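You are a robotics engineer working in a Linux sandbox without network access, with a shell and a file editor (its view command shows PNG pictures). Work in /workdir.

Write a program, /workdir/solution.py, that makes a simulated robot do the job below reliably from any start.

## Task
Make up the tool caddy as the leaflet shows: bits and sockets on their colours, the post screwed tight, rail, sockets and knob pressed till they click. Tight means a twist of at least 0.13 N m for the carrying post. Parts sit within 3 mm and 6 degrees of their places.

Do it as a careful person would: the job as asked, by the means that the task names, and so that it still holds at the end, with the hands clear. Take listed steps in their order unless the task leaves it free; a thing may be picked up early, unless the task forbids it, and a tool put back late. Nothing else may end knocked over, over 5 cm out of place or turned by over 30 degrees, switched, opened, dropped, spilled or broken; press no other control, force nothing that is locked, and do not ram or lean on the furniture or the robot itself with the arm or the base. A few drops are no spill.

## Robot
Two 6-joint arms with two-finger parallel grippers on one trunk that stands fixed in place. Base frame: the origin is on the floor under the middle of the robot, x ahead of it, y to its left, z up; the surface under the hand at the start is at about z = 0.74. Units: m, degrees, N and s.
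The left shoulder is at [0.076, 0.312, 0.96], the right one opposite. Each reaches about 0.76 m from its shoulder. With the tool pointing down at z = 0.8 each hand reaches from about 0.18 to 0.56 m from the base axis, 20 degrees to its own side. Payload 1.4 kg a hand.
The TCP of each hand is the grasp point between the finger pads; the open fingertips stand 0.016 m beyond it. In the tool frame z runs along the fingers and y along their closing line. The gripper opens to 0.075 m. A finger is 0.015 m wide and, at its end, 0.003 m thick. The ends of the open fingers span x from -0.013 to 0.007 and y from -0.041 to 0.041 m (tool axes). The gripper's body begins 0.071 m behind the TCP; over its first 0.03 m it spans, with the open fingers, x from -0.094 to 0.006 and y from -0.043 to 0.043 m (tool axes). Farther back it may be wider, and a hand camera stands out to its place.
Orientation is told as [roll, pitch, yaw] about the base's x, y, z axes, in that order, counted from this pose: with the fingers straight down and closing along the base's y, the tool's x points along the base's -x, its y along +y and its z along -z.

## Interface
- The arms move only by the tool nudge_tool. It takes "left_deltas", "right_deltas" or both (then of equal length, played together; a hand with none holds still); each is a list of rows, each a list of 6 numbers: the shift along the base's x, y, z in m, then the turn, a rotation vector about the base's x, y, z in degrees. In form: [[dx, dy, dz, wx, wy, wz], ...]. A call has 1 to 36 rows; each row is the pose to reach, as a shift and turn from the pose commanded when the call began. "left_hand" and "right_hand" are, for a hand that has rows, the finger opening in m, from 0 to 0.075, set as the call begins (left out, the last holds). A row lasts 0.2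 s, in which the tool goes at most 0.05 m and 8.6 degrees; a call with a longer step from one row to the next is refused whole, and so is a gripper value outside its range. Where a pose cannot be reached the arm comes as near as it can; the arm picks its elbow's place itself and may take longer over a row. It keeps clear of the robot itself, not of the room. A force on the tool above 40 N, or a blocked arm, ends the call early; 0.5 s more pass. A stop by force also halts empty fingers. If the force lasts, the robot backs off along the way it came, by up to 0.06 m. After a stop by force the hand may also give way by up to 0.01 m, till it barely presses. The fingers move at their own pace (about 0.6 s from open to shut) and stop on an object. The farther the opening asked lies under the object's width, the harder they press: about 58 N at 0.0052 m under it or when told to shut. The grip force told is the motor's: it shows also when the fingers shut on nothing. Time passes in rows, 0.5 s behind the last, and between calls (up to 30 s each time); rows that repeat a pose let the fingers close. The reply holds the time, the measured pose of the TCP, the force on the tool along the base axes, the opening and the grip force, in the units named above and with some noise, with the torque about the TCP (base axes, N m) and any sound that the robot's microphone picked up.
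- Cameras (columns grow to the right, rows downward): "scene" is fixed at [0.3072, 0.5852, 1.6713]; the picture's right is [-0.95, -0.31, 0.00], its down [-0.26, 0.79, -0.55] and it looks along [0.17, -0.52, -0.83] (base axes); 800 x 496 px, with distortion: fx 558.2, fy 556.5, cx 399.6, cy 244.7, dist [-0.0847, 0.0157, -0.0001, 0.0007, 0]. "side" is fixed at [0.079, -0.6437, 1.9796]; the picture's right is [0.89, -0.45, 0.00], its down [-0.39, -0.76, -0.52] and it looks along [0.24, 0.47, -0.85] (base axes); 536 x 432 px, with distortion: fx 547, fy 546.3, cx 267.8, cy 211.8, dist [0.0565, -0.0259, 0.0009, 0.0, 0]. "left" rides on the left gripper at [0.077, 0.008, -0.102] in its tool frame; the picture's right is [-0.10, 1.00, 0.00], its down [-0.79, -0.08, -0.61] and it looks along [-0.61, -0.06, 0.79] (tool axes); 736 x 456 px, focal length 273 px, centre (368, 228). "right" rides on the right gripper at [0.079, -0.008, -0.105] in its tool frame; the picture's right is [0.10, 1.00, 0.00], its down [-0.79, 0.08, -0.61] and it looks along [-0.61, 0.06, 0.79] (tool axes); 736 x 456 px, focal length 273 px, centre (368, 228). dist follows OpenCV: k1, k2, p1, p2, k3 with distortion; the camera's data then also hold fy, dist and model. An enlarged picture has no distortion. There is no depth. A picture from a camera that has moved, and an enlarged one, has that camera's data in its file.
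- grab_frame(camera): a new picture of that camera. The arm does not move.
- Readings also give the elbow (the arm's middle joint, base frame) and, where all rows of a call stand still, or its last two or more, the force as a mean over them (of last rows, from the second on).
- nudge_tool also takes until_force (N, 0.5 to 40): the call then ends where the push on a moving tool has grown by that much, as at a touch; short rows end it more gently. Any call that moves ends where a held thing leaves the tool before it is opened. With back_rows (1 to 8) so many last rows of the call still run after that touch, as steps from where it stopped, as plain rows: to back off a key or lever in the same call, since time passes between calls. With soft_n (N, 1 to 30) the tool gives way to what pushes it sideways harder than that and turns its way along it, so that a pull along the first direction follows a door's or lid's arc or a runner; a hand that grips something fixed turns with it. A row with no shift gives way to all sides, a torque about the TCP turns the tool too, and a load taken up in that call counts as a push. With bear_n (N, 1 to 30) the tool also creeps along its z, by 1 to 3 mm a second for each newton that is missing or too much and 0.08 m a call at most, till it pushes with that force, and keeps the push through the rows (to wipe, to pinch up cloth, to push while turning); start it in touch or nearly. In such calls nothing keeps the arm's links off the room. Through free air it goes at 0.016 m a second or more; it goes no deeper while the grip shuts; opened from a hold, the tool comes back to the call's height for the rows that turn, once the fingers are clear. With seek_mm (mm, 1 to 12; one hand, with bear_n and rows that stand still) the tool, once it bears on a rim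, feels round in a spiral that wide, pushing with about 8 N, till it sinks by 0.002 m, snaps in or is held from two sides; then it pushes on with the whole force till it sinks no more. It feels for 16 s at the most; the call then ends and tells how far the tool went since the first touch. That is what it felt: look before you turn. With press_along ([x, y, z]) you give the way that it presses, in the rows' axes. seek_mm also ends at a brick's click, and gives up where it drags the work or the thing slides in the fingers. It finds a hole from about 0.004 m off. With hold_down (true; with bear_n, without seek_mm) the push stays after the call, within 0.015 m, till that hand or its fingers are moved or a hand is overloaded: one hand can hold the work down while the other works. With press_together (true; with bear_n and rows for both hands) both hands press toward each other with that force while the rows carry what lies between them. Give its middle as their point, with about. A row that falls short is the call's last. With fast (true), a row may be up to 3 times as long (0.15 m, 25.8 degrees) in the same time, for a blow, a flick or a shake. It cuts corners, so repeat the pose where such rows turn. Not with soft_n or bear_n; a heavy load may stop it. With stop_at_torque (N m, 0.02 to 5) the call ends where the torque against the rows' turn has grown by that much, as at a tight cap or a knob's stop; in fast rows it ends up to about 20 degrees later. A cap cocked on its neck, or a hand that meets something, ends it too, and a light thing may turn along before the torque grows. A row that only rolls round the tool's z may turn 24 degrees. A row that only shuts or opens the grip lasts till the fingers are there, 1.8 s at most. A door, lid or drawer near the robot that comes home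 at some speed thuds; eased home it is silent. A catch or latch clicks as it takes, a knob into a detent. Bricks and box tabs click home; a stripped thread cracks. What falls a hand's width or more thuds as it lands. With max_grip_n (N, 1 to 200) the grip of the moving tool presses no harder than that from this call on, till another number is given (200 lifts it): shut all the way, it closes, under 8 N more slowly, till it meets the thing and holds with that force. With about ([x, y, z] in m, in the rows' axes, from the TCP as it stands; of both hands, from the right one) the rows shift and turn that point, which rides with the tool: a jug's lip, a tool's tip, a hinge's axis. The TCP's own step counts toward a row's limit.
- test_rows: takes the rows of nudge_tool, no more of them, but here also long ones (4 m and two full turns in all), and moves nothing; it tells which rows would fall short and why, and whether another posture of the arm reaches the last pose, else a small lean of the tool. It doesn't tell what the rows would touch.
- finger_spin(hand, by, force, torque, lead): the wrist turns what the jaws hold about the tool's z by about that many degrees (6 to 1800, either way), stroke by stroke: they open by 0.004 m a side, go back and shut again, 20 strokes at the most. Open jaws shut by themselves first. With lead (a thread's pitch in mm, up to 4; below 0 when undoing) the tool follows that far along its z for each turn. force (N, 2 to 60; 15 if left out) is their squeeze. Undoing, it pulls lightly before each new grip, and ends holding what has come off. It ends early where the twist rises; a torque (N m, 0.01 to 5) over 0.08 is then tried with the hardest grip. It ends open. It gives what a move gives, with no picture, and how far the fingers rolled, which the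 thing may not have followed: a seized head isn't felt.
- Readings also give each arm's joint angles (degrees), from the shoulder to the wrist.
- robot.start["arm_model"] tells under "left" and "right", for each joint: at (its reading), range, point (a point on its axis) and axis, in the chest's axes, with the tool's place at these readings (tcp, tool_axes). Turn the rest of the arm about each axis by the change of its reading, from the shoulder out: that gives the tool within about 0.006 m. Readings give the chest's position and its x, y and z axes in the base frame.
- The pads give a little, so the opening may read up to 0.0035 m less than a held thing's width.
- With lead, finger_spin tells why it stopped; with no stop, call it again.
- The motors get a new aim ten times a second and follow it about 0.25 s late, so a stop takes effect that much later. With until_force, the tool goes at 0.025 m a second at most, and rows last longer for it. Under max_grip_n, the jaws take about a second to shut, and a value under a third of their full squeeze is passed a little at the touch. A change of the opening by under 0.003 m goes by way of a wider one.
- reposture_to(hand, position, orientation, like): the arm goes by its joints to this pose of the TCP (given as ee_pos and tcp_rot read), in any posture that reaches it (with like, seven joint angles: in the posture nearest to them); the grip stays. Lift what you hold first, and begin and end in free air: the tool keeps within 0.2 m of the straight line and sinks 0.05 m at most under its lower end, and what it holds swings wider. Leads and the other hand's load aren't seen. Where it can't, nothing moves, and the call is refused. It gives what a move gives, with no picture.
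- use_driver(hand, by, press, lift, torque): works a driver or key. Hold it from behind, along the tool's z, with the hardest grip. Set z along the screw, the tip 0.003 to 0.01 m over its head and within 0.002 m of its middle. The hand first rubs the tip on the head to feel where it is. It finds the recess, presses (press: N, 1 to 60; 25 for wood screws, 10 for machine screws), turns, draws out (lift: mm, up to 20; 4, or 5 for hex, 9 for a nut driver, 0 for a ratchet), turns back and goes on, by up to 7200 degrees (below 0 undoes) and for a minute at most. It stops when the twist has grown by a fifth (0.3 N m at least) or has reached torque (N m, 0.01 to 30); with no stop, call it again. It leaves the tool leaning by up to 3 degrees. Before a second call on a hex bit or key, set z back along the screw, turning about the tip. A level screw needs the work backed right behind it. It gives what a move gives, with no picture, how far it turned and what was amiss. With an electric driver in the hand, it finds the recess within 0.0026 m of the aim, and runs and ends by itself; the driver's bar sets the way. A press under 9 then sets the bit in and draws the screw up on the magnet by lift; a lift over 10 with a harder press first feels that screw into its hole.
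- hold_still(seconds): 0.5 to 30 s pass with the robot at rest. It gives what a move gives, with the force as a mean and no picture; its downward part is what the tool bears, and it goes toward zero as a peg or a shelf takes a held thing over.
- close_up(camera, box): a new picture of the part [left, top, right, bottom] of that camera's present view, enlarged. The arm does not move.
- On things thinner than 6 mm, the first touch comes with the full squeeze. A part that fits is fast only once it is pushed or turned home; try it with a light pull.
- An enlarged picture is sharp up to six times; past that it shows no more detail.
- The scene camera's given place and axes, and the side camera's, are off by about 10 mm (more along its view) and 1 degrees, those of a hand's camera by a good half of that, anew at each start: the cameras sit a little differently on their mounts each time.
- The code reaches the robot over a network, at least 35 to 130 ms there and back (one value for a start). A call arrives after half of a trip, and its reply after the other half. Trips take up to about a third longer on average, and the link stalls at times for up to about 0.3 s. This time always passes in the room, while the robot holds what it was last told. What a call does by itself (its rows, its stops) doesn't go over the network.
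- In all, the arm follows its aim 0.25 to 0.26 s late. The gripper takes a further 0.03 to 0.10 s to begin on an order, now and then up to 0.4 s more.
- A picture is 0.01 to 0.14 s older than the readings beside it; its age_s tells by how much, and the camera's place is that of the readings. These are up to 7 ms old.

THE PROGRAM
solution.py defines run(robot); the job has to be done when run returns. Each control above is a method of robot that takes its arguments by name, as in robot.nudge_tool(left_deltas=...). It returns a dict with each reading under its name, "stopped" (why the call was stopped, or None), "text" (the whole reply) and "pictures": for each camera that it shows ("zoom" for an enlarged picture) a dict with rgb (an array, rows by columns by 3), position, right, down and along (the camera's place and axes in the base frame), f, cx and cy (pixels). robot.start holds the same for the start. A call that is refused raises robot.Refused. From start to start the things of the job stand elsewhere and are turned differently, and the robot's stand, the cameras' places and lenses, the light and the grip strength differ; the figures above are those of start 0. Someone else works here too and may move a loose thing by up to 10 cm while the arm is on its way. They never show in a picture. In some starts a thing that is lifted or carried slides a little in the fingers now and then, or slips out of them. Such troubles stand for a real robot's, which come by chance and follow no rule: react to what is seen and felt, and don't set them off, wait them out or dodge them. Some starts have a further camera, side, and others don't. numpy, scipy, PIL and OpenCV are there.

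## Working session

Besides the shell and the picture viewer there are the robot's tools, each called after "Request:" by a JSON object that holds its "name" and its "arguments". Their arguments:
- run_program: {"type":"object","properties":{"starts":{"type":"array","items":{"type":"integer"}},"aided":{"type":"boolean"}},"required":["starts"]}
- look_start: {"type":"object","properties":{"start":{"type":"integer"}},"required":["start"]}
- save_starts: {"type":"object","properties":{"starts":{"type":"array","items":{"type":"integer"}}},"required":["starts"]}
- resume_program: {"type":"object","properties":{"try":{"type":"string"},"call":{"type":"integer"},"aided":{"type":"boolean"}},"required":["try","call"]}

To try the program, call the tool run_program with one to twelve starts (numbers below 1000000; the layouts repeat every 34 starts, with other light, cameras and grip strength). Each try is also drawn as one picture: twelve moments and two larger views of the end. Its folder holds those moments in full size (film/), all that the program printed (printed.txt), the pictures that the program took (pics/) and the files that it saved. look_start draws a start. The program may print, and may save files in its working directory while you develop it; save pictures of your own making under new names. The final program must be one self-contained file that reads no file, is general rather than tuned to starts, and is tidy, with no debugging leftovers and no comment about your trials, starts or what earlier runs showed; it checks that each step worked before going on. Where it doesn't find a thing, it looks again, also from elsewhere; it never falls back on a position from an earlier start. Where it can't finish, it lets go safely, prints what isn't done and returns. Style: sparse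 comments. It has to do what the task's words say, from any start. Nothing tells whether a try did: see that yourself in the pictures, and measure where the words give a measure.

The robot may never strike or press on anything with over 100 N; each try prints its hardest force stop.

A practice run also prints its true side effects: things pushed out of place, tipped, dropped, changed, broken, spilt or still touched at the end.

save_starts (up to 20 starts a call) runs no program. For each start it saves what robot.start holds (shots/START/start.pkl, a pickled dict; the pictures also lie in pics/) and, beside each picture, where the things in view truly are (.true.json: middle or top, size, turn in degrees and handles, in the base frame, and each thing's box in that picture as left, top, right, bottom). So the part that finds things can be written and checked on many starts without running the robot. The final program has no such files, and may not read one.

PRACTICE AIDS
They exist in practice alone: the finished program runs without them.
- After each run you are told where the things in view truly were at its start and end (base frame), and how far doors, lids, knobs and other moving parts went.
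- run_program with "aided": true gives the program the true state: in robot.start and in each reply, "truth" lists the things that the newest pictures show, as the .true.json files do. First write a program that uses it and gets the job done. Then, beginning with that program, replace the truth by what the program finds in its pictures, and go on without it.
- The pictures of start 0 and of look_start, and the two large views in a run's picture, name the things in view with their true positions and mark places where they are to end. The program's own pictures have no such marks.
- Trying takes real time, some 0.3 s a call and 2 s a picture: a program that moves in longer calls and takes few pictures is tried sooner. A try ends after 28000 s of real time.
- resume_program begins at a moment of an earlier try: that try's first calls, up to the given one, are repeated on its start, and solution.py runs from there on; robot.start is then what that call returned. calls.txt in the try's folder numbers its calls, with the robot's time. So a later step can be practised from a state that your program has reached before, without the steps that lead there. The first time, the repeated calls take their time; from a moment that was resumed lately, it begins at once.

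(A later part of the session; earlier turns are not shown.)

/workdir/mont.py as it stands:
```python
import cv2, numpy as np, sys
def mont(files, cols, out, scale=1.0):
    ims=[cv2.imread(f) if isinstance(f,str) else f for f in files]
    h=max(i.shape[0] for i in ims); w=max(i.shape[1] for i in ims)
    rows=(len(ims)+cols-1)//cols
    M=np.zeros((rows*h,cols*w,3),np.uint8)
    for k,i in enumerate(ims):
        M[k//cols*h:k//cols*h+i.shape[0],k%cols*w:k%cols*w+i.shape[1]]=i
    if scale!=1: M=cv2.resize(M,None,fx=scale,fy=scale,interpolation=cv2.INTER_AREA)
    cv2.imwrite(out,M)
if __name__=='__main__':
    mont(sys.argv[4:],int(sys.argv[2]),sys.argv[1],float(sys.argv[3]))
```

```bash
cd /workdir && cat src/shapes.py src/vision.py src/parts.py
```

```text
import numpy as np
from scipy.spatial import ConvexHull
from kin import *

MM = 0.001
TABLE = 0.74
PAINT = {
    'red': (175, 35, 35), 'orange': (205, 100, 30), 'yellow': (200, 175, 30), 'green': (40, 140, 60),
    'blue': (35, 75, 190), 'purple': (100, 50, 160), 'white': (205, 208, 205), 'black': (30, 32, 35),
    'teal': (42, 82, 90), 'grey': (85, 90, 98), 'amber': (190, 140, 20), 'lime': (130, 175, 35),
    'brick': (175, 75, 45), 'mint': (25, 170, 95), 'wood': (160, 120, 70), 'tray': (120, 135, 150),
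    'dark': (45, 45, 42), 'steel': (140, 145, 148), 'mixed': (0, 0, 0),
}
NAMES = list(PAINT)
COLOURS = NAMES[:8]
STEEL, MIXED = NAMES.index('steel'), NAMES.index('mixed')


class Shape:
    """A body made of convex solids, each given as (points in mm, colour, trust in its edges)."""

    def __init__(self, solids):
        planes, edges, starts, balls = [], [], [], []
        for i, (points, _, _) in enumerate(solids):
            points = np.asarray(points, float) * MM
            hull = ConvexHull(points)
            _, first, face = np.unique(hull.equations.round(4) + 0.0, axis=0, return_index=True, return_inverse=True)
            face = face.ravel() + len(planes)
            starts.append(len(planes))
            planes += list(hull.equations[first])
            for a, neighbours in enumerate(hull.neighbors):
                for k, b in enumerate(neighbours):
                    if face[a] < face[b]:
                        edges.append([*points[np.delete(hull.simplices[a], k)].ravel(), face[a], face[b], i])
            middle = (points.min(0) + points.max(0)) / 2
            balls.append([*middle, np.linalg.norm(points - middle, axis=1).max()])
        edges = np.array(edges)
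        self.planes, self.starts, self.balls = np.array(planes), np.array(starts + [len(planes)]), np.array(balls)
        self.ends, self.faces, self.owner = edges[:, :6].reshape(-1, 2, 3), edges[:, 6:8].astype(int), edges[:, 8].astype(int)
        self.sharp = (self.planes[self.faces[:, 0], :3] * self.planes[self.faces[:, 1], :3]).sum(1) < 0.85
        self.colour = np.array([NAMES.index(s[1]) for s in solids])
        self.trust = np.array([s[2] for s in solids], float)
        self.lo, self.hi = self.ends.min((0, 1)), self.ends.max((0, 1))
        self.middle, self.radius = (self.lo + self.hi) / 2, np.linalg.norm(self.hi - self.lo) / 2

    def corners(self):
        return np.array([[x, y, z] for x in (self.lo[0], self.hi[0]) for y in (self.lo[1], self.hi[1])
                         for z in (self.lo[2], self.hi[2])])

    def cast(self, eye, rays):
        """Distance to the first hit along each unit ray, and the colour there."""
        depth, colour = np.full(len(rays), np.inf), np.full(len(rays), -1)
        offset = self.balls[:, :3] - eye
        passing = (offset ** 2).sum(1) - (rays @ offset.T) ** 2 < self.balls[:, 3] ** 2
        for i in np.flatnonzero(passing.any(0)):
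            k = np.flatnonzero(passing[:, i])
            planes = self.planes[self.starts[i]:self.starts[i + 1]]
            slope = rays[k] @ planes[:, :3].T + 1e-12
            t = -(planes[:, :3] @ eye + planes[:, 3]) / slope
            near, far = np.where(slope < 0, t, -np.inf).max(1), np.where(slope > 0, t, np.inf).min(1)
            hit = (near < far) & (near > 0) & (near < depth[k])
            depth[k[hit]], colour[k[hit]] = near[hit], self.colour[i]
        return depth, colour

    def distance(self, points, limit=0.02):
        """A lower bound of each point's distance from the body, negative inside."""
        out = np.full(len(points), limit)
        close = np.flatnonzero(((points > self.lo - limit) & (points < self.hi + limit)).all(1))
        if len(close):
            d = points[close] @ self.planes[:, :3].T + self.planes[:, 3]
            out[close] = np.minimum(np.maximum.reduceat(d, self.starts[:-1], axis=1).min(1), limit)
        return out


def box(x0, x1, y0, y1, z0, z1, colour, trust=1.0, bevel=0.0):
    points = [(x + sx * bevel * a, y + sy * bevel * b, z + sz * bevel * c)
              for x, sx in ((x0, 1), (x1, -1)) for y, sy in ((y0, 1), (y1, -1)) for z, sz in ((z0, 1), (z1, -1))
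              for a, b, c in ((0, 1, 1), (1, 0, 1), (1, 1, 0))]
    return points, colour, trust


def lathe(profile, colour, x=0.0, y=0.0, trust=1.0, sides=24):
    a = np.arange(sides) * 2 * np.pi / sides
    grow = 2 / (1 + np.cos(np.pi / sides))
    return [(x + r * grow * c, y + r * grow * s, z) for z, r in profile for c, s in zip(np.cos(a), np.sin(a))], colour, trust


def disc(x, y, z, r, colour, trust=1.0):
    return lathe([(z - 0.1, r), (z, r)], colour, x, y, trust)


def lying(profile, colour, height, squash=1.0, trust=1.0):
    points = lathe(profile, colour, sides=20)[0]
    return [(z, x, height + y * squash) for x, y, z in points], colour, trust
import cv2
import numpy as np
from kin import *
from shapes import *


def shade(rgb):
    """Colour as two chroma axes and a weakly weighted brightness."""
    rgb = np.asarray(rgb, np.float32) + 6
    total = np.linalg.norm(rgb, axis=-1)
    r, g, b = np.moveaxis(rgb, -1, 0) / total
    return np.stack([(2 * r - g - b) * 0.41, (g - b) * 0.71, 0.22 * np.log(total)], -1)


SHADES = shade(list(PAINT.values()))


class View:
    def __init__(self, picture, pose, hand=None, tool=None, own=()):
        self.rgb = np.asarray(picture['rgb'])
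        self.image = cv2.GaussianBlur(self.rgb.astype(np.float32), (0, 0), 0.8)
        self.f, self.centre = picture['f'], np.array([picture['cx'], picture['cy']])
        self.size = np.array(self.rgb.shape[1::-1])
        self.pose, self.hand, self.tool, self.own = pose, hand, tool, list(own)

    @property
    def eye(self):
        return self.pose[:3, 3]

    def project(self, points):
        p = put(inv(self.pose), points)
        return p[..., :2] / np.maximum(p[..., 2:], 1e-3) * self.f + self.centre

    def rays(self, uv):
        d = np.concatenate([(uv - self.centre) / self.f, np.ones(uv.shape[:-1] + (1,))], -1)
        return d / np.linalg.norm(d, axis=-1, keepdims=True) @ self.pose[:3, :3].T

    def ground(self, uv, z):
        d = self.rays(np.asarray(uv, float))
        return self.eye + d * ((z - self.eye[2]) / np.minimum(d[..., 2], -1e-3))[..., None]

    def shows(self, uv, margin=3):
        return ((uv > margin) & (uv < self.size - margin)).all(-1)

    def sample(self, uv, image=None):
        grid = (uv - 0.5).astype(np.float32)
        return cv2.remap(self.image if image is None else image, grid[..., 0], grid[..., 1], cv2.INTER_LINEAR,
                         borderMode=cv2.BORDER_REPLICATE)

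    def cast(self, bodies, rays):
        depth, colour = np.full(len(rays), np.inf), np.full(len(rays), -1)
        for shape, pose in bodies:
            d, c = shape.cast(put(inv(pose), self.eye), rays @ pose[:3, :3])
            colour = np.where(d < depth, c, colour)
            depth = np.minimum(d, depth)
        return depth, colour


def outline(view, shape, pose, others, count):
    """Points on the edges of a body that the view should show, with the colours on their two sides."""
    front = shape.planes[:, :3] @ put(inv(pose), view.eye) + shape.planes[:, 3] > 0
    a, b = front[shape.faces[:, 0]], front[shape.faces[:, 1]]
    edges = np.flatnonzero(((a != b) | (a & b & shape.sharp)) & (shape.trust[shape.owner] > 0))
    ends = shape.ends[edges]
    length = np.cumsum(np.linalg.norm(ends[:, 1] - ends[:, 0], axis=1))
    at = (np.arange(6 * count) + 0.5) / (6 * count) * length[-1]
    k = np.searchsorted(length, at)
    way = ends[k, 1] - ends[k, 0]
    way /= np.linalg.norm(way, axis=1)[:, None]
    local = ends[k, 1] - way * (length[k] - at)[:, None]
    points = put(pose, local)
    uv = view.project(points)
    tangent = view.project(put(pose, local + 1e-4 * way)) - uv
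    reach = np.linalg.norm(points - view.eye, axis=1)
    scale = view.f / np.maximum(put(inv(view.pose), points)[:, 2], 0.02)
    stretch = np.linalg.norm(tangent, axis=1) + 1e-9
    keep = np.flatnonzero(view.shows(uv, 4) & (stretch > 0.3e-4 * scale))
    keep = keep[np.linspace(0, len(keep) - 1, min(len(keep), 2 * count)).astype(int)]
    normal = (tangent[:, ::-1] * [1, -1] / stretch[:, None])[keep]
    local, uv, reach, scale, edge = local[keep], uv[keep], reach[keep], scale[keep], edges[k[keep]]
    step = normal * (0.45 * MM * scale)[:, None]
    rays = view.rays(np.concatenate([uv, uv - step, uv + step]))
    depth, colour = (v.reshape(3, -1) for v in view.cast([(shape, pose)], rays))
    hidden = view.cast(list(others) + view.own, rays)[0].reshape(3, -1)
    crease = (a & b)[edge] & (colour[1] == STEEL)
    seen = (depth[0] > reach - 2.5 * MM) & (hidden.min(0) > reach - 1.5 * MM) & ((colour[1] != colour[2]) | crease)
    trust = shape.trust[shape.owner[edge]] * np.where(colour[1] == colour[2], 0.5, 1)
    return local[seen], uv[seen], normal[seen], scale[seen], colour[1:, seen].T, trust[seen]


def edge_peaks(view, uv, normal, reach, sides):
    """The five likeliest edges across each outline point: offsets in pixels and merits."""
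    n = int(np.clip(reach.max(), 4, 60))
    step = np.maximum(reach / n, 0.7)[:, None]
    s = np.arange(-n - 3, n + 4) * step
    line = uv[:, None] + s[..., None] * normal[:, None]
    side = normal[:, None, ::-1] * [1.5, -1.5]
    rgb = (view.sample(line) + view.sample(line + side) + view.sample(line - side)) / 3
    change = rgb[:, 2:] - rgb[:, :-2]
    chroma = change - change.mean(-1, keepdims=True)
    slope = np.sqrt((change ** 2).mean(-1) + 3 * (chroma ** 2).mean(-1))
    before, here, after = slope[:, 1:-3], slope[:, 2:-2], slope[:, 3:-1]
    tone = shade(rgb)
    agree = np.zeros(here.shape)
    for k, sign in ((0, 1), (1, -1)):
        known = (sides[:, k] >= 0) & (sides[:, k] < STEEL)
        miss = np.linalg.norm(tone - SHADES[sides[:, k]][:, None], axis=-1)
        agree += known[:, None] * sign * (miss[:, 6:] - miss[:, :-6])
    contrast = here / (rgb[:, 3:-3].mean(-1) + 40)
    merit = (here >= before) & (here > after) & (abs(s[:, 3:-3]) <= np.maximum(reach, 3)[:, None])
    merit = merit * contrast ** 2 / (contrast ** 2 + 0.07 ** 2) * (0.6 + 0.4 * np.tanh(agree / 0.1) - 0.15 * (agree < -0.03))
    offset = s[:, 3:-3] + step * 0.5 * (before - after) / np.minimum(before - 2 * here + after, -1e-6)
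    best = np.argsort(-merit, axis=1)[:, :5]
    return np.take_along_axis(offset, best, 1), np.take_along_axis(merit, best, 1)


def measure(views, shape, pose, pivot, spread, others, count):
    """Edge evidence from all views, linear in a shift and turn of the body about its pivot."""
    found = []
    for view in views:
        local, uv, normal, scale, sides, trust = outline(view, shape, pose, others, count)
        if len(uv) < 4:
            continue
        moved = put(pose @ pivot @ NUDGES @ inv(pivot), local)
        J = ((view.project(moved) - uv) * normal).sum(-1).T / 1e-5
        reach = 2.5 * np.linalg.norm(J * spread, axis=1) + 0.4 * MM * scale + 1
        offset, merit = edge_peaks(view, uv, normal, reach, sides)
        found.append((J, offset, merit, trust, np.hypot(0.22 * MM * scale, 0.5)))
    return [np.concatenate(part) for part in zip(*found)]


NUDGES = np.array([twist(v) for v in np.eye(6) * 1e-5])
DRAWS = np.random.default_rng(0).normal(size=(500, 6))
DRAWS[0] = 0


def search_pose(evidence, spread, start):
    """A shrinking random search for the shift that puts most outline points on edges."""
    J, offset, merit, trust, noise = (v[::max(len(v) // 160, 1)].astype(np.float32) for v in evidence)
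    centre, root = np.zeros(6), np.diag(spread * 1.2)
    for _ in range(5):
        trials = centre + DRAWS @ root.T
        blur = np.hypot(noise, 0.3 * np.linalg.norm(J @ root, axis=1)).astype(np.float32)
        miss = ((trials.astype(np.float32) @ J.T)[..., None] - offset[:, :4]) / blur[:, None]
        score = (merit[:, :4] / (1 + miss * miss)).max(-1) @ trust / trust.sum()
        score -= 0.002 * (((trials + start) / spread) ** 2).sum(1)
        elite = trials[np.argsort(-score)[:14]]
        centre = (elite.mean(0) + elite[0]) / 2
        root = np.linalg.cholesky(np.cov(elite.T) * 0.8 + root @ root.T * 0.12)
    return centre


class Fit:
    def __init__(self, pose, support=0.0, count=0, weight=np.zeros((6, 6))):
        self.pose, self.support, self.count, self.weight = pose, support, count, weight


def fit(views, shape, pose, spread, others=(), pivot=None, count=260):
    """Fit a body's pose to the edges in the views; spread is the doubt in mm and degrees along its own axes."""
    spread = np.maximum(spread, 0.01) * np.array([MM] * 3 + [np.pi / 180] * 3)
    pivot = frame(None, shape.middle if pivot is None else pivot)
    total = np.zeros(6)
    for share in (1.0, 0.35, 0.1, 0.03):
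        evidence = measure(views, shape, pose, pivot, spread * share, others, count)
        if not evidence or len(evidence[0]) < 12:
            return Fit(pose)
        J, offset, merit, trust, noise = evidence
        step = search_pose(evidence, spread * share, total * share) if share > 0.2 else np.zeros(6)
        for width in (3, 2, 1.5, 1, 1, 1):
            miss = offset - (J @ step)[:, None]
            likeness = merit / (1 + (miss / (width * noise[:, None])) ** 2) ** 2
            best = likeness.argmax(1)[:, None]
            miss, likeness = np.take_along_axis(miss, best, 1)[:, 0], np.take_along_axis(likeness, best, 1)[:, 0]
            w = likeness * trust / noise ** 2 * min(1.0, 60 * len(views) / len(J))
            weight = J.T @ (J * w[:, None])
            step += np.linalg.solve(weight + np.diag(spread ** -2.0), J.T @ (w * miss) - (total + step) / spread ** 2)
        total += step
        pose = pose @ pivot @ twist(step) @ inv(pivot)
    near = (np.minimum(merit / 0.4, 1) / (1 + ((offset - (J @ step)[:, None]) / (1.8 * noise[:, None])) ** 4)).max(1)
    return Fit(pose, near @ trust / trust.sum(), len(J), weight)
import numpy as np
from shapes import *

DECK = 16.0
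SOCKET_R = dict(zip(COLOURS, (8.5, 9.0, 9.6, 10.75, 12.0, 13.0)))
SOCKET_X = dict(zip(COLOURS, np.arange(-2.5, 3) * 36.5))
BIT_X = dict(zip(COLOURS, np.arange(-3.5, 4) * 22.0))
PIN_X = (-73.0, 36.5)


def base_solids():
    solids = [box(-125, 125, -98, 98, 0, DECK, 'teal', 0.3, 1.3)]
    solids += [disc(x, -87, DECK + 0.1, 5.5, colour) for colour, x in BIT_X.items()]
    solids += [box(-104, 104, y - 0.6, y + 0.6, DECK, DECK + 0.1, 'white') for y in (-27, -1)]
    solids += [box(x - 0.6, x + 0.6, -25, -3, DECK, DECK + 0.1, 'white') for x in (-106, 106)]
    return solids


def rail_solids():
    solids = [box(-105, 105, -12, 12, 0, 10, 'black', 0.7, 0.5)]
    solids += [lathe([(10, 4.5), (18, 4.5), (19, 3.6)], colour, x) for colour, x in SOCKET_X.items()]
    return solids


def holder_solids():
    solids = [box(-95, 95, -12, 12, 0, 20, 'grey', 0.5, 0.4)]
    for colour, x in BIT_X.items():
        solids += [disc(x, 0, 20.1, 7.75, colour), disc(x, 0, 20.2, 5, 'mixed', 0)]
    return solids


def level_solids():
    return [box(-37.5, 37.5, -8, 8, 0, 22, 'amber', 1, 0.9), box(-15, 15, -5.5, 5.5, 22, 22.1, 'black'),
            box(-13, 13, -4, 4, 22, 22.2, 'lime', 0), box(-15, 15, -8.1, 8.1, 6, 16, 'mixed', 0)]


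def driver_solids():
    squash = 27 / 35
    return [lying([(-102.5, 4), (-100, 10), (-95, 14), (-88, 16)], 'mint', 13.5, squash),
            lying([(-88, 16), (-78, 17.2), (-60, 17.5), (-45, 17), (-30, 14.5)], 'mixed', 13.5, squash),
            lying([(-30, 14.5), (-20, 13.8), (-6, 14.6)], 'black', 13.5, squash),
            lying([(-6, 15), (0, 15)], 'mint', 13.5, squash),
            lying([(0, 3.2), (62, 3.2)], 'steel', 13.5), lying([(62, 5), (102.5, 5)], 'steel', 13.5)]


def post_solids():
    return [lathe([(0, 11), (12, 11), (17, 9)], 'steel', trust=0.6), lathe([(17, 9), (60, 9)], 'steel'),
            lathe([(60, 9), (62, 11.3), (89, 11.3), (90, 10.3)], 'steel'), lathe([(90, 4.5), (99, 4.5), (100, 3.5)], 'steel')]


def knob_solids():
    return [lathe([(0, 12), (10, 12)], 'brick', trust=0.6),
            lathe([(10, 17.5), (12, 19), (19, 19), (22, 17.5), (24, 13), (25, 5)], 'brick', sides=32)]


def socket_solids(colour):
    r = SOCKET_R[colour]
    return [lathe([(0, r), (6, r)], 'steel', trust=0.4), lathe([(6, r + 0.1), (20, r + 0.1)], colour),
            lathe([(20, r), (27, r), (28, r - 0.8)], 'steel', trust=0.7)]


def bit_solids(colour):
    return [lathe([(0, 3.4), (18, 3.4)], 'steel', trust=0.5, sides=12),
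            lathe([(18, 4), (19, 4.75), (35, 4.75), (36, 4)], colour, sides=16),
            lathe([(36, 3), (41, 3), (50, 1.5)], 'steel', trust=0, sides=8)]
```

```bash
cd /workdir && cat dev.py cal4.py cal0.py truth.py solution.py
```

```text
import sys, pickle, time, numpy as np, cv2
sys.path.insert(0,'/workdir/src')
from kin import *
np.set_printoptions(precision=4,suppress=True,linewidth=170)
class Rec:
    """wraps the robot; logs every call to log.pkl"""
    def __init__(s,robot):
        s._r=robot; s.start=robot.start; s.Refused=robot.Refused; s.n=0; s._f=open('log.pkl','wb'); s._put('start',{},robot.start)
    def _put(s,name,kw,r):
        d={k:v for k,v in r.items() if k!='pictures'}
        d['pictures']={c:{k:v for k,v in p.items() if k!='rgb'} for c,p in r.get('pictures',{}).items()}
        pickle.dump((s.n,name,kw,d),s._f); s._f.flush()
    def __getattr__(s,name):
        def call(**kw):
            r=getattr(s._r,name)(**kw); s.n+=1; s._put(name,kw,r); return r
        return call
def load(d):
    out=[]
    with open(d+'/log.pkl','rb') as f:
        while True:
            try: out.append(pickle.load(f))
            except EOFError: return out
def cam(p): return frame(np.array([p['right'],p['down'],p['along']]).T,p['position'])
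def last(k=1):
    import glob; return sorted(glob.glob('/workdir/runs/*'))[-k]
import json, glob
def pic(path):
    p=json.load(open(path[:-4]+'.json')); p['rgb']=cv2.imread(path)[:,:,::-1].copy(); return p
def proj(p,C,P):
    Q=put(inv(C),P); return Q[...,:2]/Q[...,2:]*p['f']+[p['cx'],p['cy']]
def ortho(p,C,T,x0,x1,y0,y1,res,z=0,grid=None):
    xs=np.arange(x0,x1,res); ys=np.arange(y1,y0,-res); X,Y=np.meshgrid(xs,ys)
    uv=proj(p,C,put(T,np.stack([X,Y,X*0+z],-1))).astype(np.float32)
    im=cv2.remap(p['rgb'],uv[...,0]-.5,uv[...,1]-.5,cv2.INTER_CUBIC)[:,:,::-1].copy()
    if grid: im=gridded(im,x0,x1,y0,y1,res,grid)
    return im
def gridded(im,x0,x1,y0,y1,res,grid):
    o=im.copy()
    for x in np.arange(np.ceil(x0/grid)*grid,x1,grid):
        c=int(round((x-x0)/res)); cv2.line(o,(c,0),(c,im.shape[0]),(255,255,255),1); cv2.putText(im,'%d'%round(x*1000),(c+2,12),0,0.4,(0,255,255),1)
    for y in np.arange(np.ceil(y0/grid)*grid,y1,grid):
        c=int(round((y1-y)/res)); cv2.line(o,(0,c),(im.shape[1],c),(255,255,255),1); cv2.putText(im,'%d'%round(y*1000),(2,c-2),0,0.4,(0,255,255),1)
    return cv2.addWeighted(im,0.82,o,0.18,0)

def loadp(d):
    """log entries with the picture's path attached"""
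    L=load(d); fs=[f for f in sorted(glob.glob(d+'/pics/*.png')) if '/000_' not in f]; fs.sort(key=lambda f:int(f.split('/')[-1].split('_')[0])); k=0
    for n,name,kw,r in L[1:]:
        if name in('close_up','grab_frame'): r['path']=fs[k]; k+=1
    return L
def plane_view(p,O,ex,ey,x0,x1,y0,y1,res,grid=0.01):
    ex=np.array(ex,float);ey=np.array(ey,float)
    return ortho(p,p['C'],frame(np.array([ex,ey,np.cross(ex,ey)]).T,O),x0,x1,y0,y1,res,0,grid)
def side_view(p,O,x0,x1,y0,y1,res,grid=0.01):
    d=p['C'][:3,3]-O; ex=np.array([-d[1],d[0],0])/np.hypot(d[0],d[1]); return plane_view(p,O,ex,[0,0,1],x0,x1,y0,y1,res,grid)
def tri(obs):
    A=0;b=0
    for p,u,v in obs:
        d=p['C'][:3,:3]@[(u-p['cx'])/p['f'],(v-p['cy'])/p['f'],1]; d/=np.linalg.norm(d); M=np.eye(3)-np.outer(d,d); A=A+M; b=b+M@p['C'][:3,3]
    X=np.linalg.solve(A,b); return X,[ (proj(p,p['C'],X)-[u,v]).round(1) for p,u,v in obs]
def overlay(view,shape,pose,others=(),im=None,col=(0,255,0)):
    import vision
    im=view.rgb[:,:,::-1].copy() if im is None else im
    for u,v in vision.outline(view,shape,pose,others,500)[1]: cv2.circle(im,(int((u-.5)*8),int((v-.5)*8)),4,col,-1,cv2.LINE_AA,3)
    return im
def crop(view,im,shape,pose,size=(480,300),pad=1.25):
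    uv=view.project(put(pose,shape.corners())); lo=np.maximum(uv.min(0),0);hi=np.minimum(uv.max(0),view.size); c=(lo+hi)/2; s=max(((hi-lo)/size).max()*pad,.3)
    return cv2.warpAffine(im,np.array([[1/s,0,size[0]/2-c[0]/s],[0,1/s,size[1]/2-c[1]/s]]),size,flags=cv2.INTER_CUBIC)
def desc(T): return '%.4f %.4f %.4f | %.1f %.1f %.1f'%(*T[:3,3],*Rot.from_matrix(T[:3,:3]).as_euler('xyz',degrees=True))
from cal0 import *
out=pickle.load(open('cal6.pkl','rb')); B=flat(.485,.031,.756,np.radians(-95))
def grav(h,q):
    (s,e,k,w),Rs,T=links(h,q); R1=Rs[0]; n=R1[:,1]
    ms=[(1.4,(s+e)/2),(1.0,(e+k)/2),(.45,k),(.4,w),(.7,w+T[:3,2]*.06)]
    tq=lambda p,ax,i:sum(np.cross(c-p,[0,0,-9.81*m])@ax for m,c in ms[i:])
    return np.array([0,tq(s,n,0),tq(e,n,1),tq(k,n,2),tq(w,Rs[3][:,0],4),0])
CAL={}
def true_tool(h,C):
    X0,x=CAL[h]; q=solve(h,C@inv(X0))[0]; return twist(x[18:24])@forward(h,q+x[:6]+x[12:18]*grav(h,q))
def true_cam(h,C):
    X0,x=CAL[h]; return true_tool(h,C)@X0@twist(x[6:12])
for h in ['right','left']:
    O=[o for o in out if o['h']==h and o['ok'].sum()>120 and o['rms']<.3]
    Xs=np.array([inv(o['T'])@o['C'] for o in O]); X0=frame(Rot.from_matrix(Xs[:,:3,:3]).mean().as_matrix(),Xs[:,:3,3].mean(0))
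    def res(x):
        CAL[h]=(X0,x); r=[]
        for o in O:
            E=inv(B)@true_cam(h,o['C'])@inv(o['Cb']); r+=[*(E[:3,3]*1e3),*(np.degrees(turn_of(E[:3,:3]))*3)]
        return np.r_[r,x[:6],x[6:9]*30,x[9:12]*40,x[12:]*3]
    x=least_squares(res,np.zeros(24),loss='soft_l1').x; CAL[h]=(X0,x)
P7={}
for n,name,kw,r in loadp('runs/007_start0'):
    if 'path' in r:
        p=pic(r['path']); h=kw['camera']; p['C']=true_cam(h,cam(p)); p['T']=true_tool(h,cam(p)); p['h']=h; p['open']=op[h]; p['other']=oth; P7[int(r['path'].split('/')[-1][:3])]=p
    elif 'left_opening' in r: op={h:r[h+'_opening'] for h in ARM_Y}; oth={h:true_tool(h,read_pose(r,h)@CAL[h][0]) for h in ARM_Y}
pickle.dump(P7,open('P7.pkl','wb'))
from dev import *
from scipy.ndimage import map_coordinates
from scipy.optimize import least_squares
COL=np.array([[170,45,45],[200,110,45],[200,185,45],[50,155,80],[50,90,200],[105,60,165],[215,225,225],[45,50,55]],float); TEAL=np.array([50,90,100.])
def model(g):
    pitch,dy,dr,ry,rx,rh=g
    P=[];Tn=[];D=[];K=[]
    for i in range(8):
        a=np.arange(16)*np.pi/8
        P+=list(np.c_[(i-3.5)*pitch+dr*np.cos(a),dy+dr*np.sin(a),0*a]); Tn+=list(np.c_[np.cos(a),np.sin(a),0*a]); D+=[(TEAL-COL[i])/np.linalg.norm(TEAL-COL[i])]*16; K+=[0]*16
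    for s in (-1,1):
        for x in np.linspace(-.1,.1,50): P.append([x,ry+s*rh,0]);Tn.append([0,1,0]);D.append(np.ones(3)/1.73);K.append(1)
        for y in np.linspace(-.009,.009,12): P.append([s*rx,ry+y,0]);Tn.append([1,0,0]);D.append(np.ones(3)/1.73);K.append(1)
    return np.array(P),np.array(Tn,float),np.array(D),np.array(K)
G=np.array([.022,-.087,.0055,-.014,.106,.013])
def templ(res):
    k=4;r=res/k; W=int(.24/res)*k;H=int(.12/res)*k
    im=np.zeros((H,W,3),np.float32)+TEAL.astype(np.float32)
    f=lambda x,y:(int((x+.12)/r),int((.02-y)/r))
    for i in range(8): cv2.circle(im,f((i-3.5)*.022,-.088),int(.0055/r),COL[i].tolist(),-1)
    cv2.rectangle(im,f(-.1065,-.0007),f(.1065,-.0273),(215,225,225),int(.0015/r))
    return cv2.resize(im,(W//k,H//k),interpolation=cv2.INTER_AREA)
def hp(a): return cv2.GaussianBlur(a,(0,0),1.5)-cv2.GaussianBlur(a,(0,0),6)
def coarse(p,C,B):
    res=.001; t=hp(templ(res)); best=(-1,)
    for da in np.radians(np.arange(-8,9,2)):
      for dz in (-.024,-.012,0,.012,.024):
        B2=B@flat(0,0,dz,da)
        o=ortho(p,C,B2,-.16,.16,-.14,.06,res)[:,:,::-1].astype(np.float32)
        m=cv2.matchTemplate(hp(o),t,cv2.TM_CCOEFF_NORMED); _,v,_,l=cv2.minMaxLoc(m)
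        if v>best[0]: best=(v,B2@flat(l[0]*res-.04,.04-l[1]*res,0,0))
    return best
def search(p,C,g,L):
    P,N,D,K=model(g); uv=proj(p,C,P); Tg=np.cross([0,0,1],N); t=proj(p,C,P+1e-4*Tg)-uv; n=np.c_[t[:,1],-t[:,0]]; n/=np.linalg.norm(n,axis=1)[:,None]
    o=((proj(p,C,P+1e-4*N)-uv)*n).sum(1); n*=np.sign(o)[:,None]; sc=abs(o)/1e-4
    s=np.linspace(-1,1,41)[None]*(L*sc[:,None]+1.5); S=(uv[:,None]+s[...,None]*n[:,None]-.5).astype(np.float32)
    im=cv2.GaussianBlur(p['rgb'].astype(np.float32),(0,0),1.0)
    f=lambda d:(cv2.remap(im,S[...,0]+np.float32(d*n[:,0:1]),S[...,1]+np.float32(d*n[:,1:2]),cv2.INTER_CUBIC)*D[:,None]).sum(-1)
    w=np.maximum(sc[:,None]*.0012,2)
    v=np.where(K[:,None]==0,f(1)-f(-1),f(0)-.5*f(w)-.5*f(-w))
    i=v[:,1:-1].argmax(1)+1; r=np.arange(len(i)); a,b,c=v[r,i-1],v[r,i],v[r,i+1]
    ok=(b>12)&(b>=a)&(b>=c)&(uv.min(1)>5)&(uv[:,0]<730)&(uv[:,1]<450)
    d=s[r,i]+(s[:,1]-s[:,0])*.5*(a-c)/np.minimum(a-2*b+c,-1e-6)
    return ok,uv+d[:,None]*n,n
def fit(p,C,g):
    for L in (.006,.004,.003,.002,.001,.001):
        ok,m,n=search(p,C,g,L); P=model(g)[0][ok]
        f=lambda x:np.r_[((proj(p,C@twist(x),P)-m[ok])*n[ok]).sum(1),x*np.array([30,30,30,10,10,10])*L/.002]
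        r=least_squares(f,np.zeros(6),loss='cauchy',f_scale=max(L*400,.3),x_scale=.01); C=C@twist(r.x)
    e=r.fun[:-6]; good=abs(e)<1.0; ok[ok]=good
    return C,ok,m,n,np.sqrt(np.mean(e[good]**2))
def collect(d,B):
    out=[]
    for n,(_,name,kw,r) in enumerate(loadp(d)):
        if name=='hold_still': rd=r
        if name=='close_up' and kw['camera']!='scene':
            p=pic(r['path']); C=cam(p); v,B2=coarse(p,C,B)
            Cb,ok,m,nn,rms=fit(p,inv(B2)@C,G); h=kw['camera']
            out.append(dict(n=n,h=h,p={k:p[k] for k in('f','cx','cy')},C=C,Cb=Cb,ok=ok,m=m,nn=nn,q=read_joints(rd,h),T=read_pose(rd,h),v=v,rms=rms,F=rd[h+'_mean force']))
    return out
if __name__=='__main__':
    B=flat(.485,.031,.752,np.radians(-95))
    out=collect('runs/006_start0',B)
    for o in out:
        Ct=B@o['Cb']; X=inv(o['T'])@o['C']; Tt=Ct@inv(X)
        print(o['n'],o['h'][0],'%.2f %d %.2f'%(o['v'],o['ok'].sum(),o['rms']),np.degrees(o['q']).round(),((Tt[:3,3]-o['T'][:3,3])*1e3).round(1),np.degrees(turn_of(o['T'][:3,:3].T@Tt[:3,:3])).round(1),np.degrees(solve(o['h'],Tt)[0]-o['q']).round(1), ((forward(o['h'],o['q'])-o['T'])[:3,3]*1e3).round(1))
    pickle.dump(out,open('cal6.pkl','wb'))
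import json, glob, pickle
def truth(s):
    T={}
    for f in glob.glob(f'/workdir/shots/{s}/pics/*.true.json'):
        for t in json.load(open(f))['things']: T[t['name']]=t
    return T
def start(s): return pickle.load(open(f'/workdir/shots/{s}/start.pkl','rb'))
import sys; sys.path.insert(0,'/workdir')
from dev import *
def run(robot):
    R=Rec(robot); rng=np.random.default_rng(0)
    X={h:inv(read_pose(R.start,h))@cam(R.start['pictures'][h]) for h in ARM_Y}
    def go(h,T):
        R.reposture_to(hand=h,position=T[:3,3].tolist(),orientation=angles(T).tolist()); R.hold_still(seconds=0.5)
    def view(h,P,rad,n,zmin=0.87):
        P=np.array(P); N=200000
        T=frame(aim(rng.uniform(-3,3,N),rng.uniform(-0.5,0.8,N),rng.uniform(-.3,.3,N)),P+np.c_[rng.uniform(-.25,.25,(N,2)),rng.uniform(zmin,zmin+.08,N)-P[2]])
        q,room=solve(h,T); C=T@X[h]; Q=(inv(C)@np.r_[P,1])[:,:3]; uv=Q[:,:2]/Q[:,2:]*273+[368,228]; r=rad/Q[:,2]*273
        ok=(room>.05)&(Q[:,2]>.05)&(Q[:,2]<.27)&(uv[:,1]+r*.7<190)&(uv[:,1]>r*.6+20)&(abs(uv[:,0]-368)<150)&(C[:,2,3]>zmin+.02)&(T[:,0,3]<.66)&(T[:,0,3]>.25)
        i=np.flatnonzero(ok); d=(C[i,:3,3]-P); d/=np.linalg.norm(d,axis=1)[:,None]
        if not len(i): print('none',P); return
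        ch=[d[:,2].argmax(),d[:,2].argmin()]
        while len(ch)<n: ch.append((d@d[ch].T).max(1).argmin())
        for k in i[ch]:
            go(h,T[k]); a=r[k]+28; R.close_up(camera=h,box=[int(max(uv[k,0]-a,0)),int(max(uv[k,1]-a*.7,0)),int(min(uv[k,0]+a,736)),int(uv[k,1]+a*.7)])
    R.nudge_tool(left_deltas=[[0]*6],right_deltas=[[0]*6],left_hand=0,right_hand=0)
    for P,rad in [((.518,-.169,.755),.11),((.595,-.245,.79),.05),((.69,-.215,.755),.02),((.61,-.35,.755),.04),((.46,-.29,.755),.06),((.47,-.424,.755),.11),((.345,-.085,.755),.02),((.53,.05,.755),.08)]:
        view('right',P,rad,3)
    go('right',frame(aim(0),(.25,-.45,.95)))
    for P,rad in [((.539,.317,.755),.1),((.455,.314,.775),.07),((.711,.359,.75),.04),((.53,.1,.755),.06),((.42,.06,.755),.08)]:
        view('left',P,rad,3,.85)
    # gripper seen by the other hand
    go('left',frame(aim(-np.pi/2,.7),(.3,.15,.93)))
    for yaw,op in [(0,.03),(np.pi/2,.03),(np.pi/2,.075)]:
        go('right',frame(aim(yaw),(.33,-.02,.91))); R.nudge_tool(right_deltas=[[0]*6]*2,right_hand=op); R.close_up(camera='left',box=[200,130,536,340])
    R.grab_frame(camera='left')
    go('left',frame(aim(0),(.3,.35,.93)))
    go('right',frame(aim(0),(.33,-.2,.85)))
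    for op in (0.075,.04,.02,0):
        R.nudge_tool(left_deltas=[[0]*6]*2,right_deltas=[[0]*6]*2,left_hand=op,right_hand=op)
        for h in ARM_Y: R.close_up(camera=h,box=[258,160,478,296])
    R.grab_frame(camera='right')
    for ax in range(3):
        for d in (.002,.001,.001,-.001,-.001,-.001,-.001,.003,-.003,.01,-.01,-.001):
            v=[0]*6; v[ax]=d; R.nudge_tool(right_deltas=[v])
```

View /workdir/start0/pics/000_scene.png

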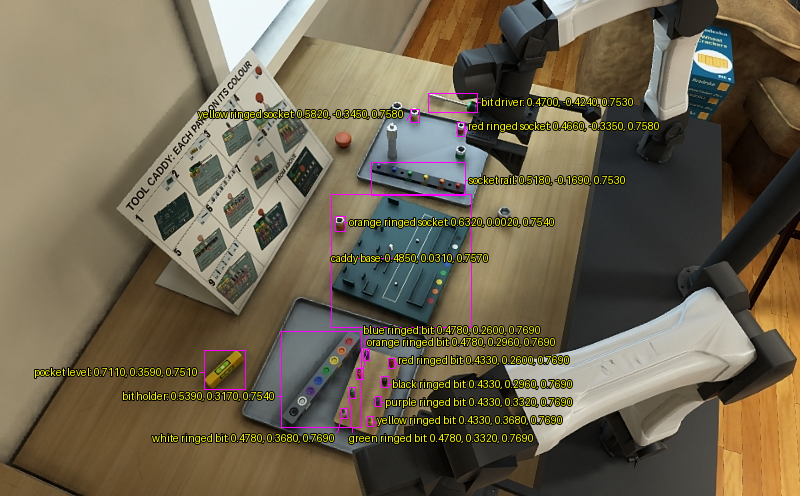

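```bash
cd /workdir && ls runs/007_start0 runs/007_start0/pics | head -80; cat shots/0/pics/000_scene.true.json | head -60; cat t4.py; cat dims.py
```

```text
runs/007_start0:
calls.txt
film
film.png
log.pkl
pics
printed.txt
solution.py

runs/007_start0/pics:
000_left.json
000_left.png
000_right.json
000_right.png
000_scene.json
000_scene.png
000_side.json
000_side.png
004_zoom.json
004_zoom.png
008_zoom.json
008_zoom.png
011_zoom.json
011_zoom.png
015_zoom.json
015_zoom.png
018_zoom.json
018_zoom.png
022_zoom.json
022_zoom.png
025_zoom.json
025_zoom.png
029_zoom.json
029_zoom.png
032_zoom.json
032_zoom.png
036_zoom.json
036_zoom.png
039_zoom.json
039_zoom.png
043_zoom.json
043_zoom.png
046_zoom.json
046_zoom.png
050_zoom.json
050_zoom.png
053_zoom.json
053_zoom.png
057_zoom.json
057_zoom.png
060_zoom.json
060_zoom.png
064_zoom.json
064_zoom.png
067_zoom.json
067_zoom.png
071_zoom.json
071_zoom.png
074_zoom.json
074_zoom.png
078_zoom.json
078_zoom.png
081_zoom.json
081_zoom.png
085_zoom.json
085_zoom.png
091_zoom.json
091_zoom.png
094_zoom.json
094_zoom.png
098_zoom.json
098_zoom.png
101_zoom.json
101_zoom.png
105_zoom.json
105_zoom.png
108_zoom.json
108_zoom.png
112_zoom.json
112_zoom.png
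{"time_s": 0.0, "things": [{"name": "caddy base", "centre": [0.485, 0.031, 0.757], "size": [0.25, 0.196, 0.034], "yaw": -95.0, "tilt": 0, "foot_top_z": [0.74, 0.774], "box": [331, 194, 471, 327]}, {"name": "bit holder", "centre": [0.539, 0.317, 0.754], "size": [0.19, 0.024, 0.02], "yaw": 74.0, "tilt": 0, "foot_top_z": [0.744, 0.764], "box": [281, 331, 361, 427]}, {"name": "red ringed bit", "centre": [0.433, 0.26, 0.769], "size": [0.01, 0.01, 0.05], "yaw": -90.0, "tilt": 0, "foot_top_z": [0.744, 0.794], "box": [388, 358, 394, 368]}, {"name": "orange ringed bit", "centre": [0.478, 0.296, 0.769], "size": [0.01, 0.01, 0.05], "yaw": -90.0, "tilt": 0, "foot_top_z": [0.744, 0.794], "box": [356, 368, 363, 379]}, {"name": "yellow ringed bit", "centre": [0.433, 0.368, 0.769], "size": [0.01, 0.01, 0.05], "yaw": -90.0, "tilt": 0, "foot_top_z": [0.744, 0.794], "box": [367, 416, 373, 426]}, {"name": "green ringed bit", "centre": [0.478, 0.332, 0.769], "size": [0.01, 0.01, 0.05], "yaw": -90.0, "tilt": 0, "foot_top_z": [0.744, 0.794], "box": [349, 387, 355, 398]}, {"name": "blue ringed bit", "centre": [0.478, 0.26, 0.769], "size": [0.01, 0.01, 0.05], "yaw": -90.0, "tilt": 0, "foot_top_z": [0.744, 0.794], "box": [363, 349, 369, 360]}, {"name": "purple ringed bit", "centre": [0.433, 0.332, 0.769], "size": [0.01, 0.01, 0.05], "yaw": -90.0, "tilt": 0, "foot_top_z": [0.744, 0.794], "box": [375, 396, 381, 406]}, {"name": "white ringed bit", "centre": [0.478, 0.368, 0.769], "size": [0.01, 0.01, 0.05], "yaw": -90.0, "tilt": 0, "foot_top_z": [0.744, 0.794], "box": [341, 408, 347, 418]}, {"name": "black ringed bit", "centre": [0.433, 0.296, 0.769], "size": [0.01, 0.01, 0.05], "yaw": -90.0, "tilt": 0, "foot_top_z": [0.744, 0.794], "box": [381, 376, 388, 387]}, {"name": "pocket level", "centre": [0.711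, 0.359, 0.751], "size": [0.075, 0.016, 0.022], "yaw": 67.0, "tilt": 0, "foot_top_z": [0.74, 0.762], "box": [204, 350, 245, 389]}, {"name": "bit driver", "centre": [0.47, -0.424, 0.753], "size": [0.035, 0.205, 0.027], "yaw": -94.0, "tilt": 0, "foot_top_z": [0.74, 0.767], "box": [428, 93, 477, 112]}, {"name": "socket rail", "centre": [0.518, -0.169, 0.753], "size": [0.21, 0.024, 0.019], "yaw": 0.0, "tilt": 0, "foot_top_z": [0.744, 0.763], "box": [371, 162, 465, 195]}, {"name": "red ringed socket", "centre": [0.466, -0.335, 0.758], "size": [0.017, 0.017, 0.028], "yaw": 93.0, "tilt": 0, "foot_top_z": [0.744, 0.772], "box": [457, 122, 464, 136]}, {"name": "orange ringed socket", "centre": [0.632, 0.002, 0.754], "size": [0.018, 0.018, 0.028], "yaw": -130.0, "tilt": 0, "foot_top_z": [0.74, 0.768], "box": [335, 216, 345, 231]}, {"name": "yellow ringed socket", "centre": [0.582, -0.345, 0.758], "size": [0.019, 0.019, 0.028], "yaw": -117.0, "tilt": 0, "foot_top_z": [0.744, 0.772], "box": [410, 109, 419, 122]}]}from dims import *
vs=pickle.load(open('vs.pkl','rb'))
def pv(v,T,z,x0,x1,y0,y1,res,g=.01):
    p=dict(rgb=v.rgb,f=v.f,cx=v.centre[0],cy=v.centre[1]); return ortho(p,v.pose,T,x0,x1,y0,y1,res,z,g)
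S=Shape([box(-105,105,-12,12,0,10,'black',1,.5)])
rows=[]
for k in (4,8):
    T=fit([V[k]],Shape(rail_solids()),flat(.518,-.169,.744,0),[3,3,3,.3,.3,.5]).pose
    if k==4: T=fit([V[k]],S,T,[1,1,2,.2,.2,.3]).pose
    for z in (.010,.019): rows.append(pv(V[k],T,z,-.11,.11,-.015,.015,.00014))
I=np.eye(4)
r=[]
for i in (0,1,2,3,4,5):
    r.append(np.hstack([pv(vs[i],I,z,-.012,.012,.016,.04,.000185,.004) for z in (.016,.029)]))
r=np.hstack(r); W=rows[0].shape[1]; rows.append(cv2.resize(r,(W,r.shape[0])))
r=np.hstack([side_view(dict(rgb=vs[i].rgb,f=vs[i].f,cx=vs[i].centre[0],cy=vs[i].centre[1],C=vs[i].pose),np.array([x,y,.016]),-.01,.01,-.005,.018,.0001,.004) for i,x,y in [(1,0,.028),(2,0,.028),(4,0,.028),(5,0,.028),(1,.036,-.014),(2,.036,-.014),(4,-.072,-.014),(5,-.072,-.014)]])
rows.append(cv2.resize(r,(W,r.shape[0])))
cv2.imwrite('v/a.png',np.vstack(rows))
from dev import *
from vision import *
from parts import *
from mont import mont
P=pickle.load(open('P7.pkl','rb')); V={k:View(p,p['C']) for k,p in P.items()}
d=np.radians
def sharp(view,S,T,others=(),count=500,sig=.2):
    local,uv,n,sc,sides,tr=outline(view,S,T,others,count)
    if len(uv)<4: return 0,0
    off,m=edge_peaks(view,uv,n,1.2*MM*sc+1,sides)
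    return (np.minimum(m/.6,1)/(1+(off/np.hypot(sig*MM*sc,.4)[:,None])**2)).max(1).sum(),len(uv)
def tune(fn,p,views,T,refit=True,rounds=3,others=(),spread=(1.5,1.5,1.5,.3,.3,.5),steps=(1,.5,.25,.125)):
    p=dict(p); S=Shape(fn(**p))
    Ts=[fit([v],S,T,np.array(spread)*1.5).pose if refit else T for v in views]
    def sc(p):
        S=Shape(fn(**p)); a=np.array([sharp(v,S,t,others) for v,t in zip(views,Ts)]); return a[:,0].sum()/max(a[:,1].sum(),1)
    best=sc(p)
    for st in steps:
        for _ in range(2):
            for k in p:
                for sg in (1,-1):
                    while True:
                        q=dict(p); q[k]+=sg*st; s=sc(q)
                        if s>best: best,p=s,q
                        else: break
            if refit: S=Shape(fn(**p)); Ts=[fit([v],S,T,spread).pose for v in views]; best=sc(p)
    print(fn.__name__,'%.2f'%best,p); return p,Ts
```

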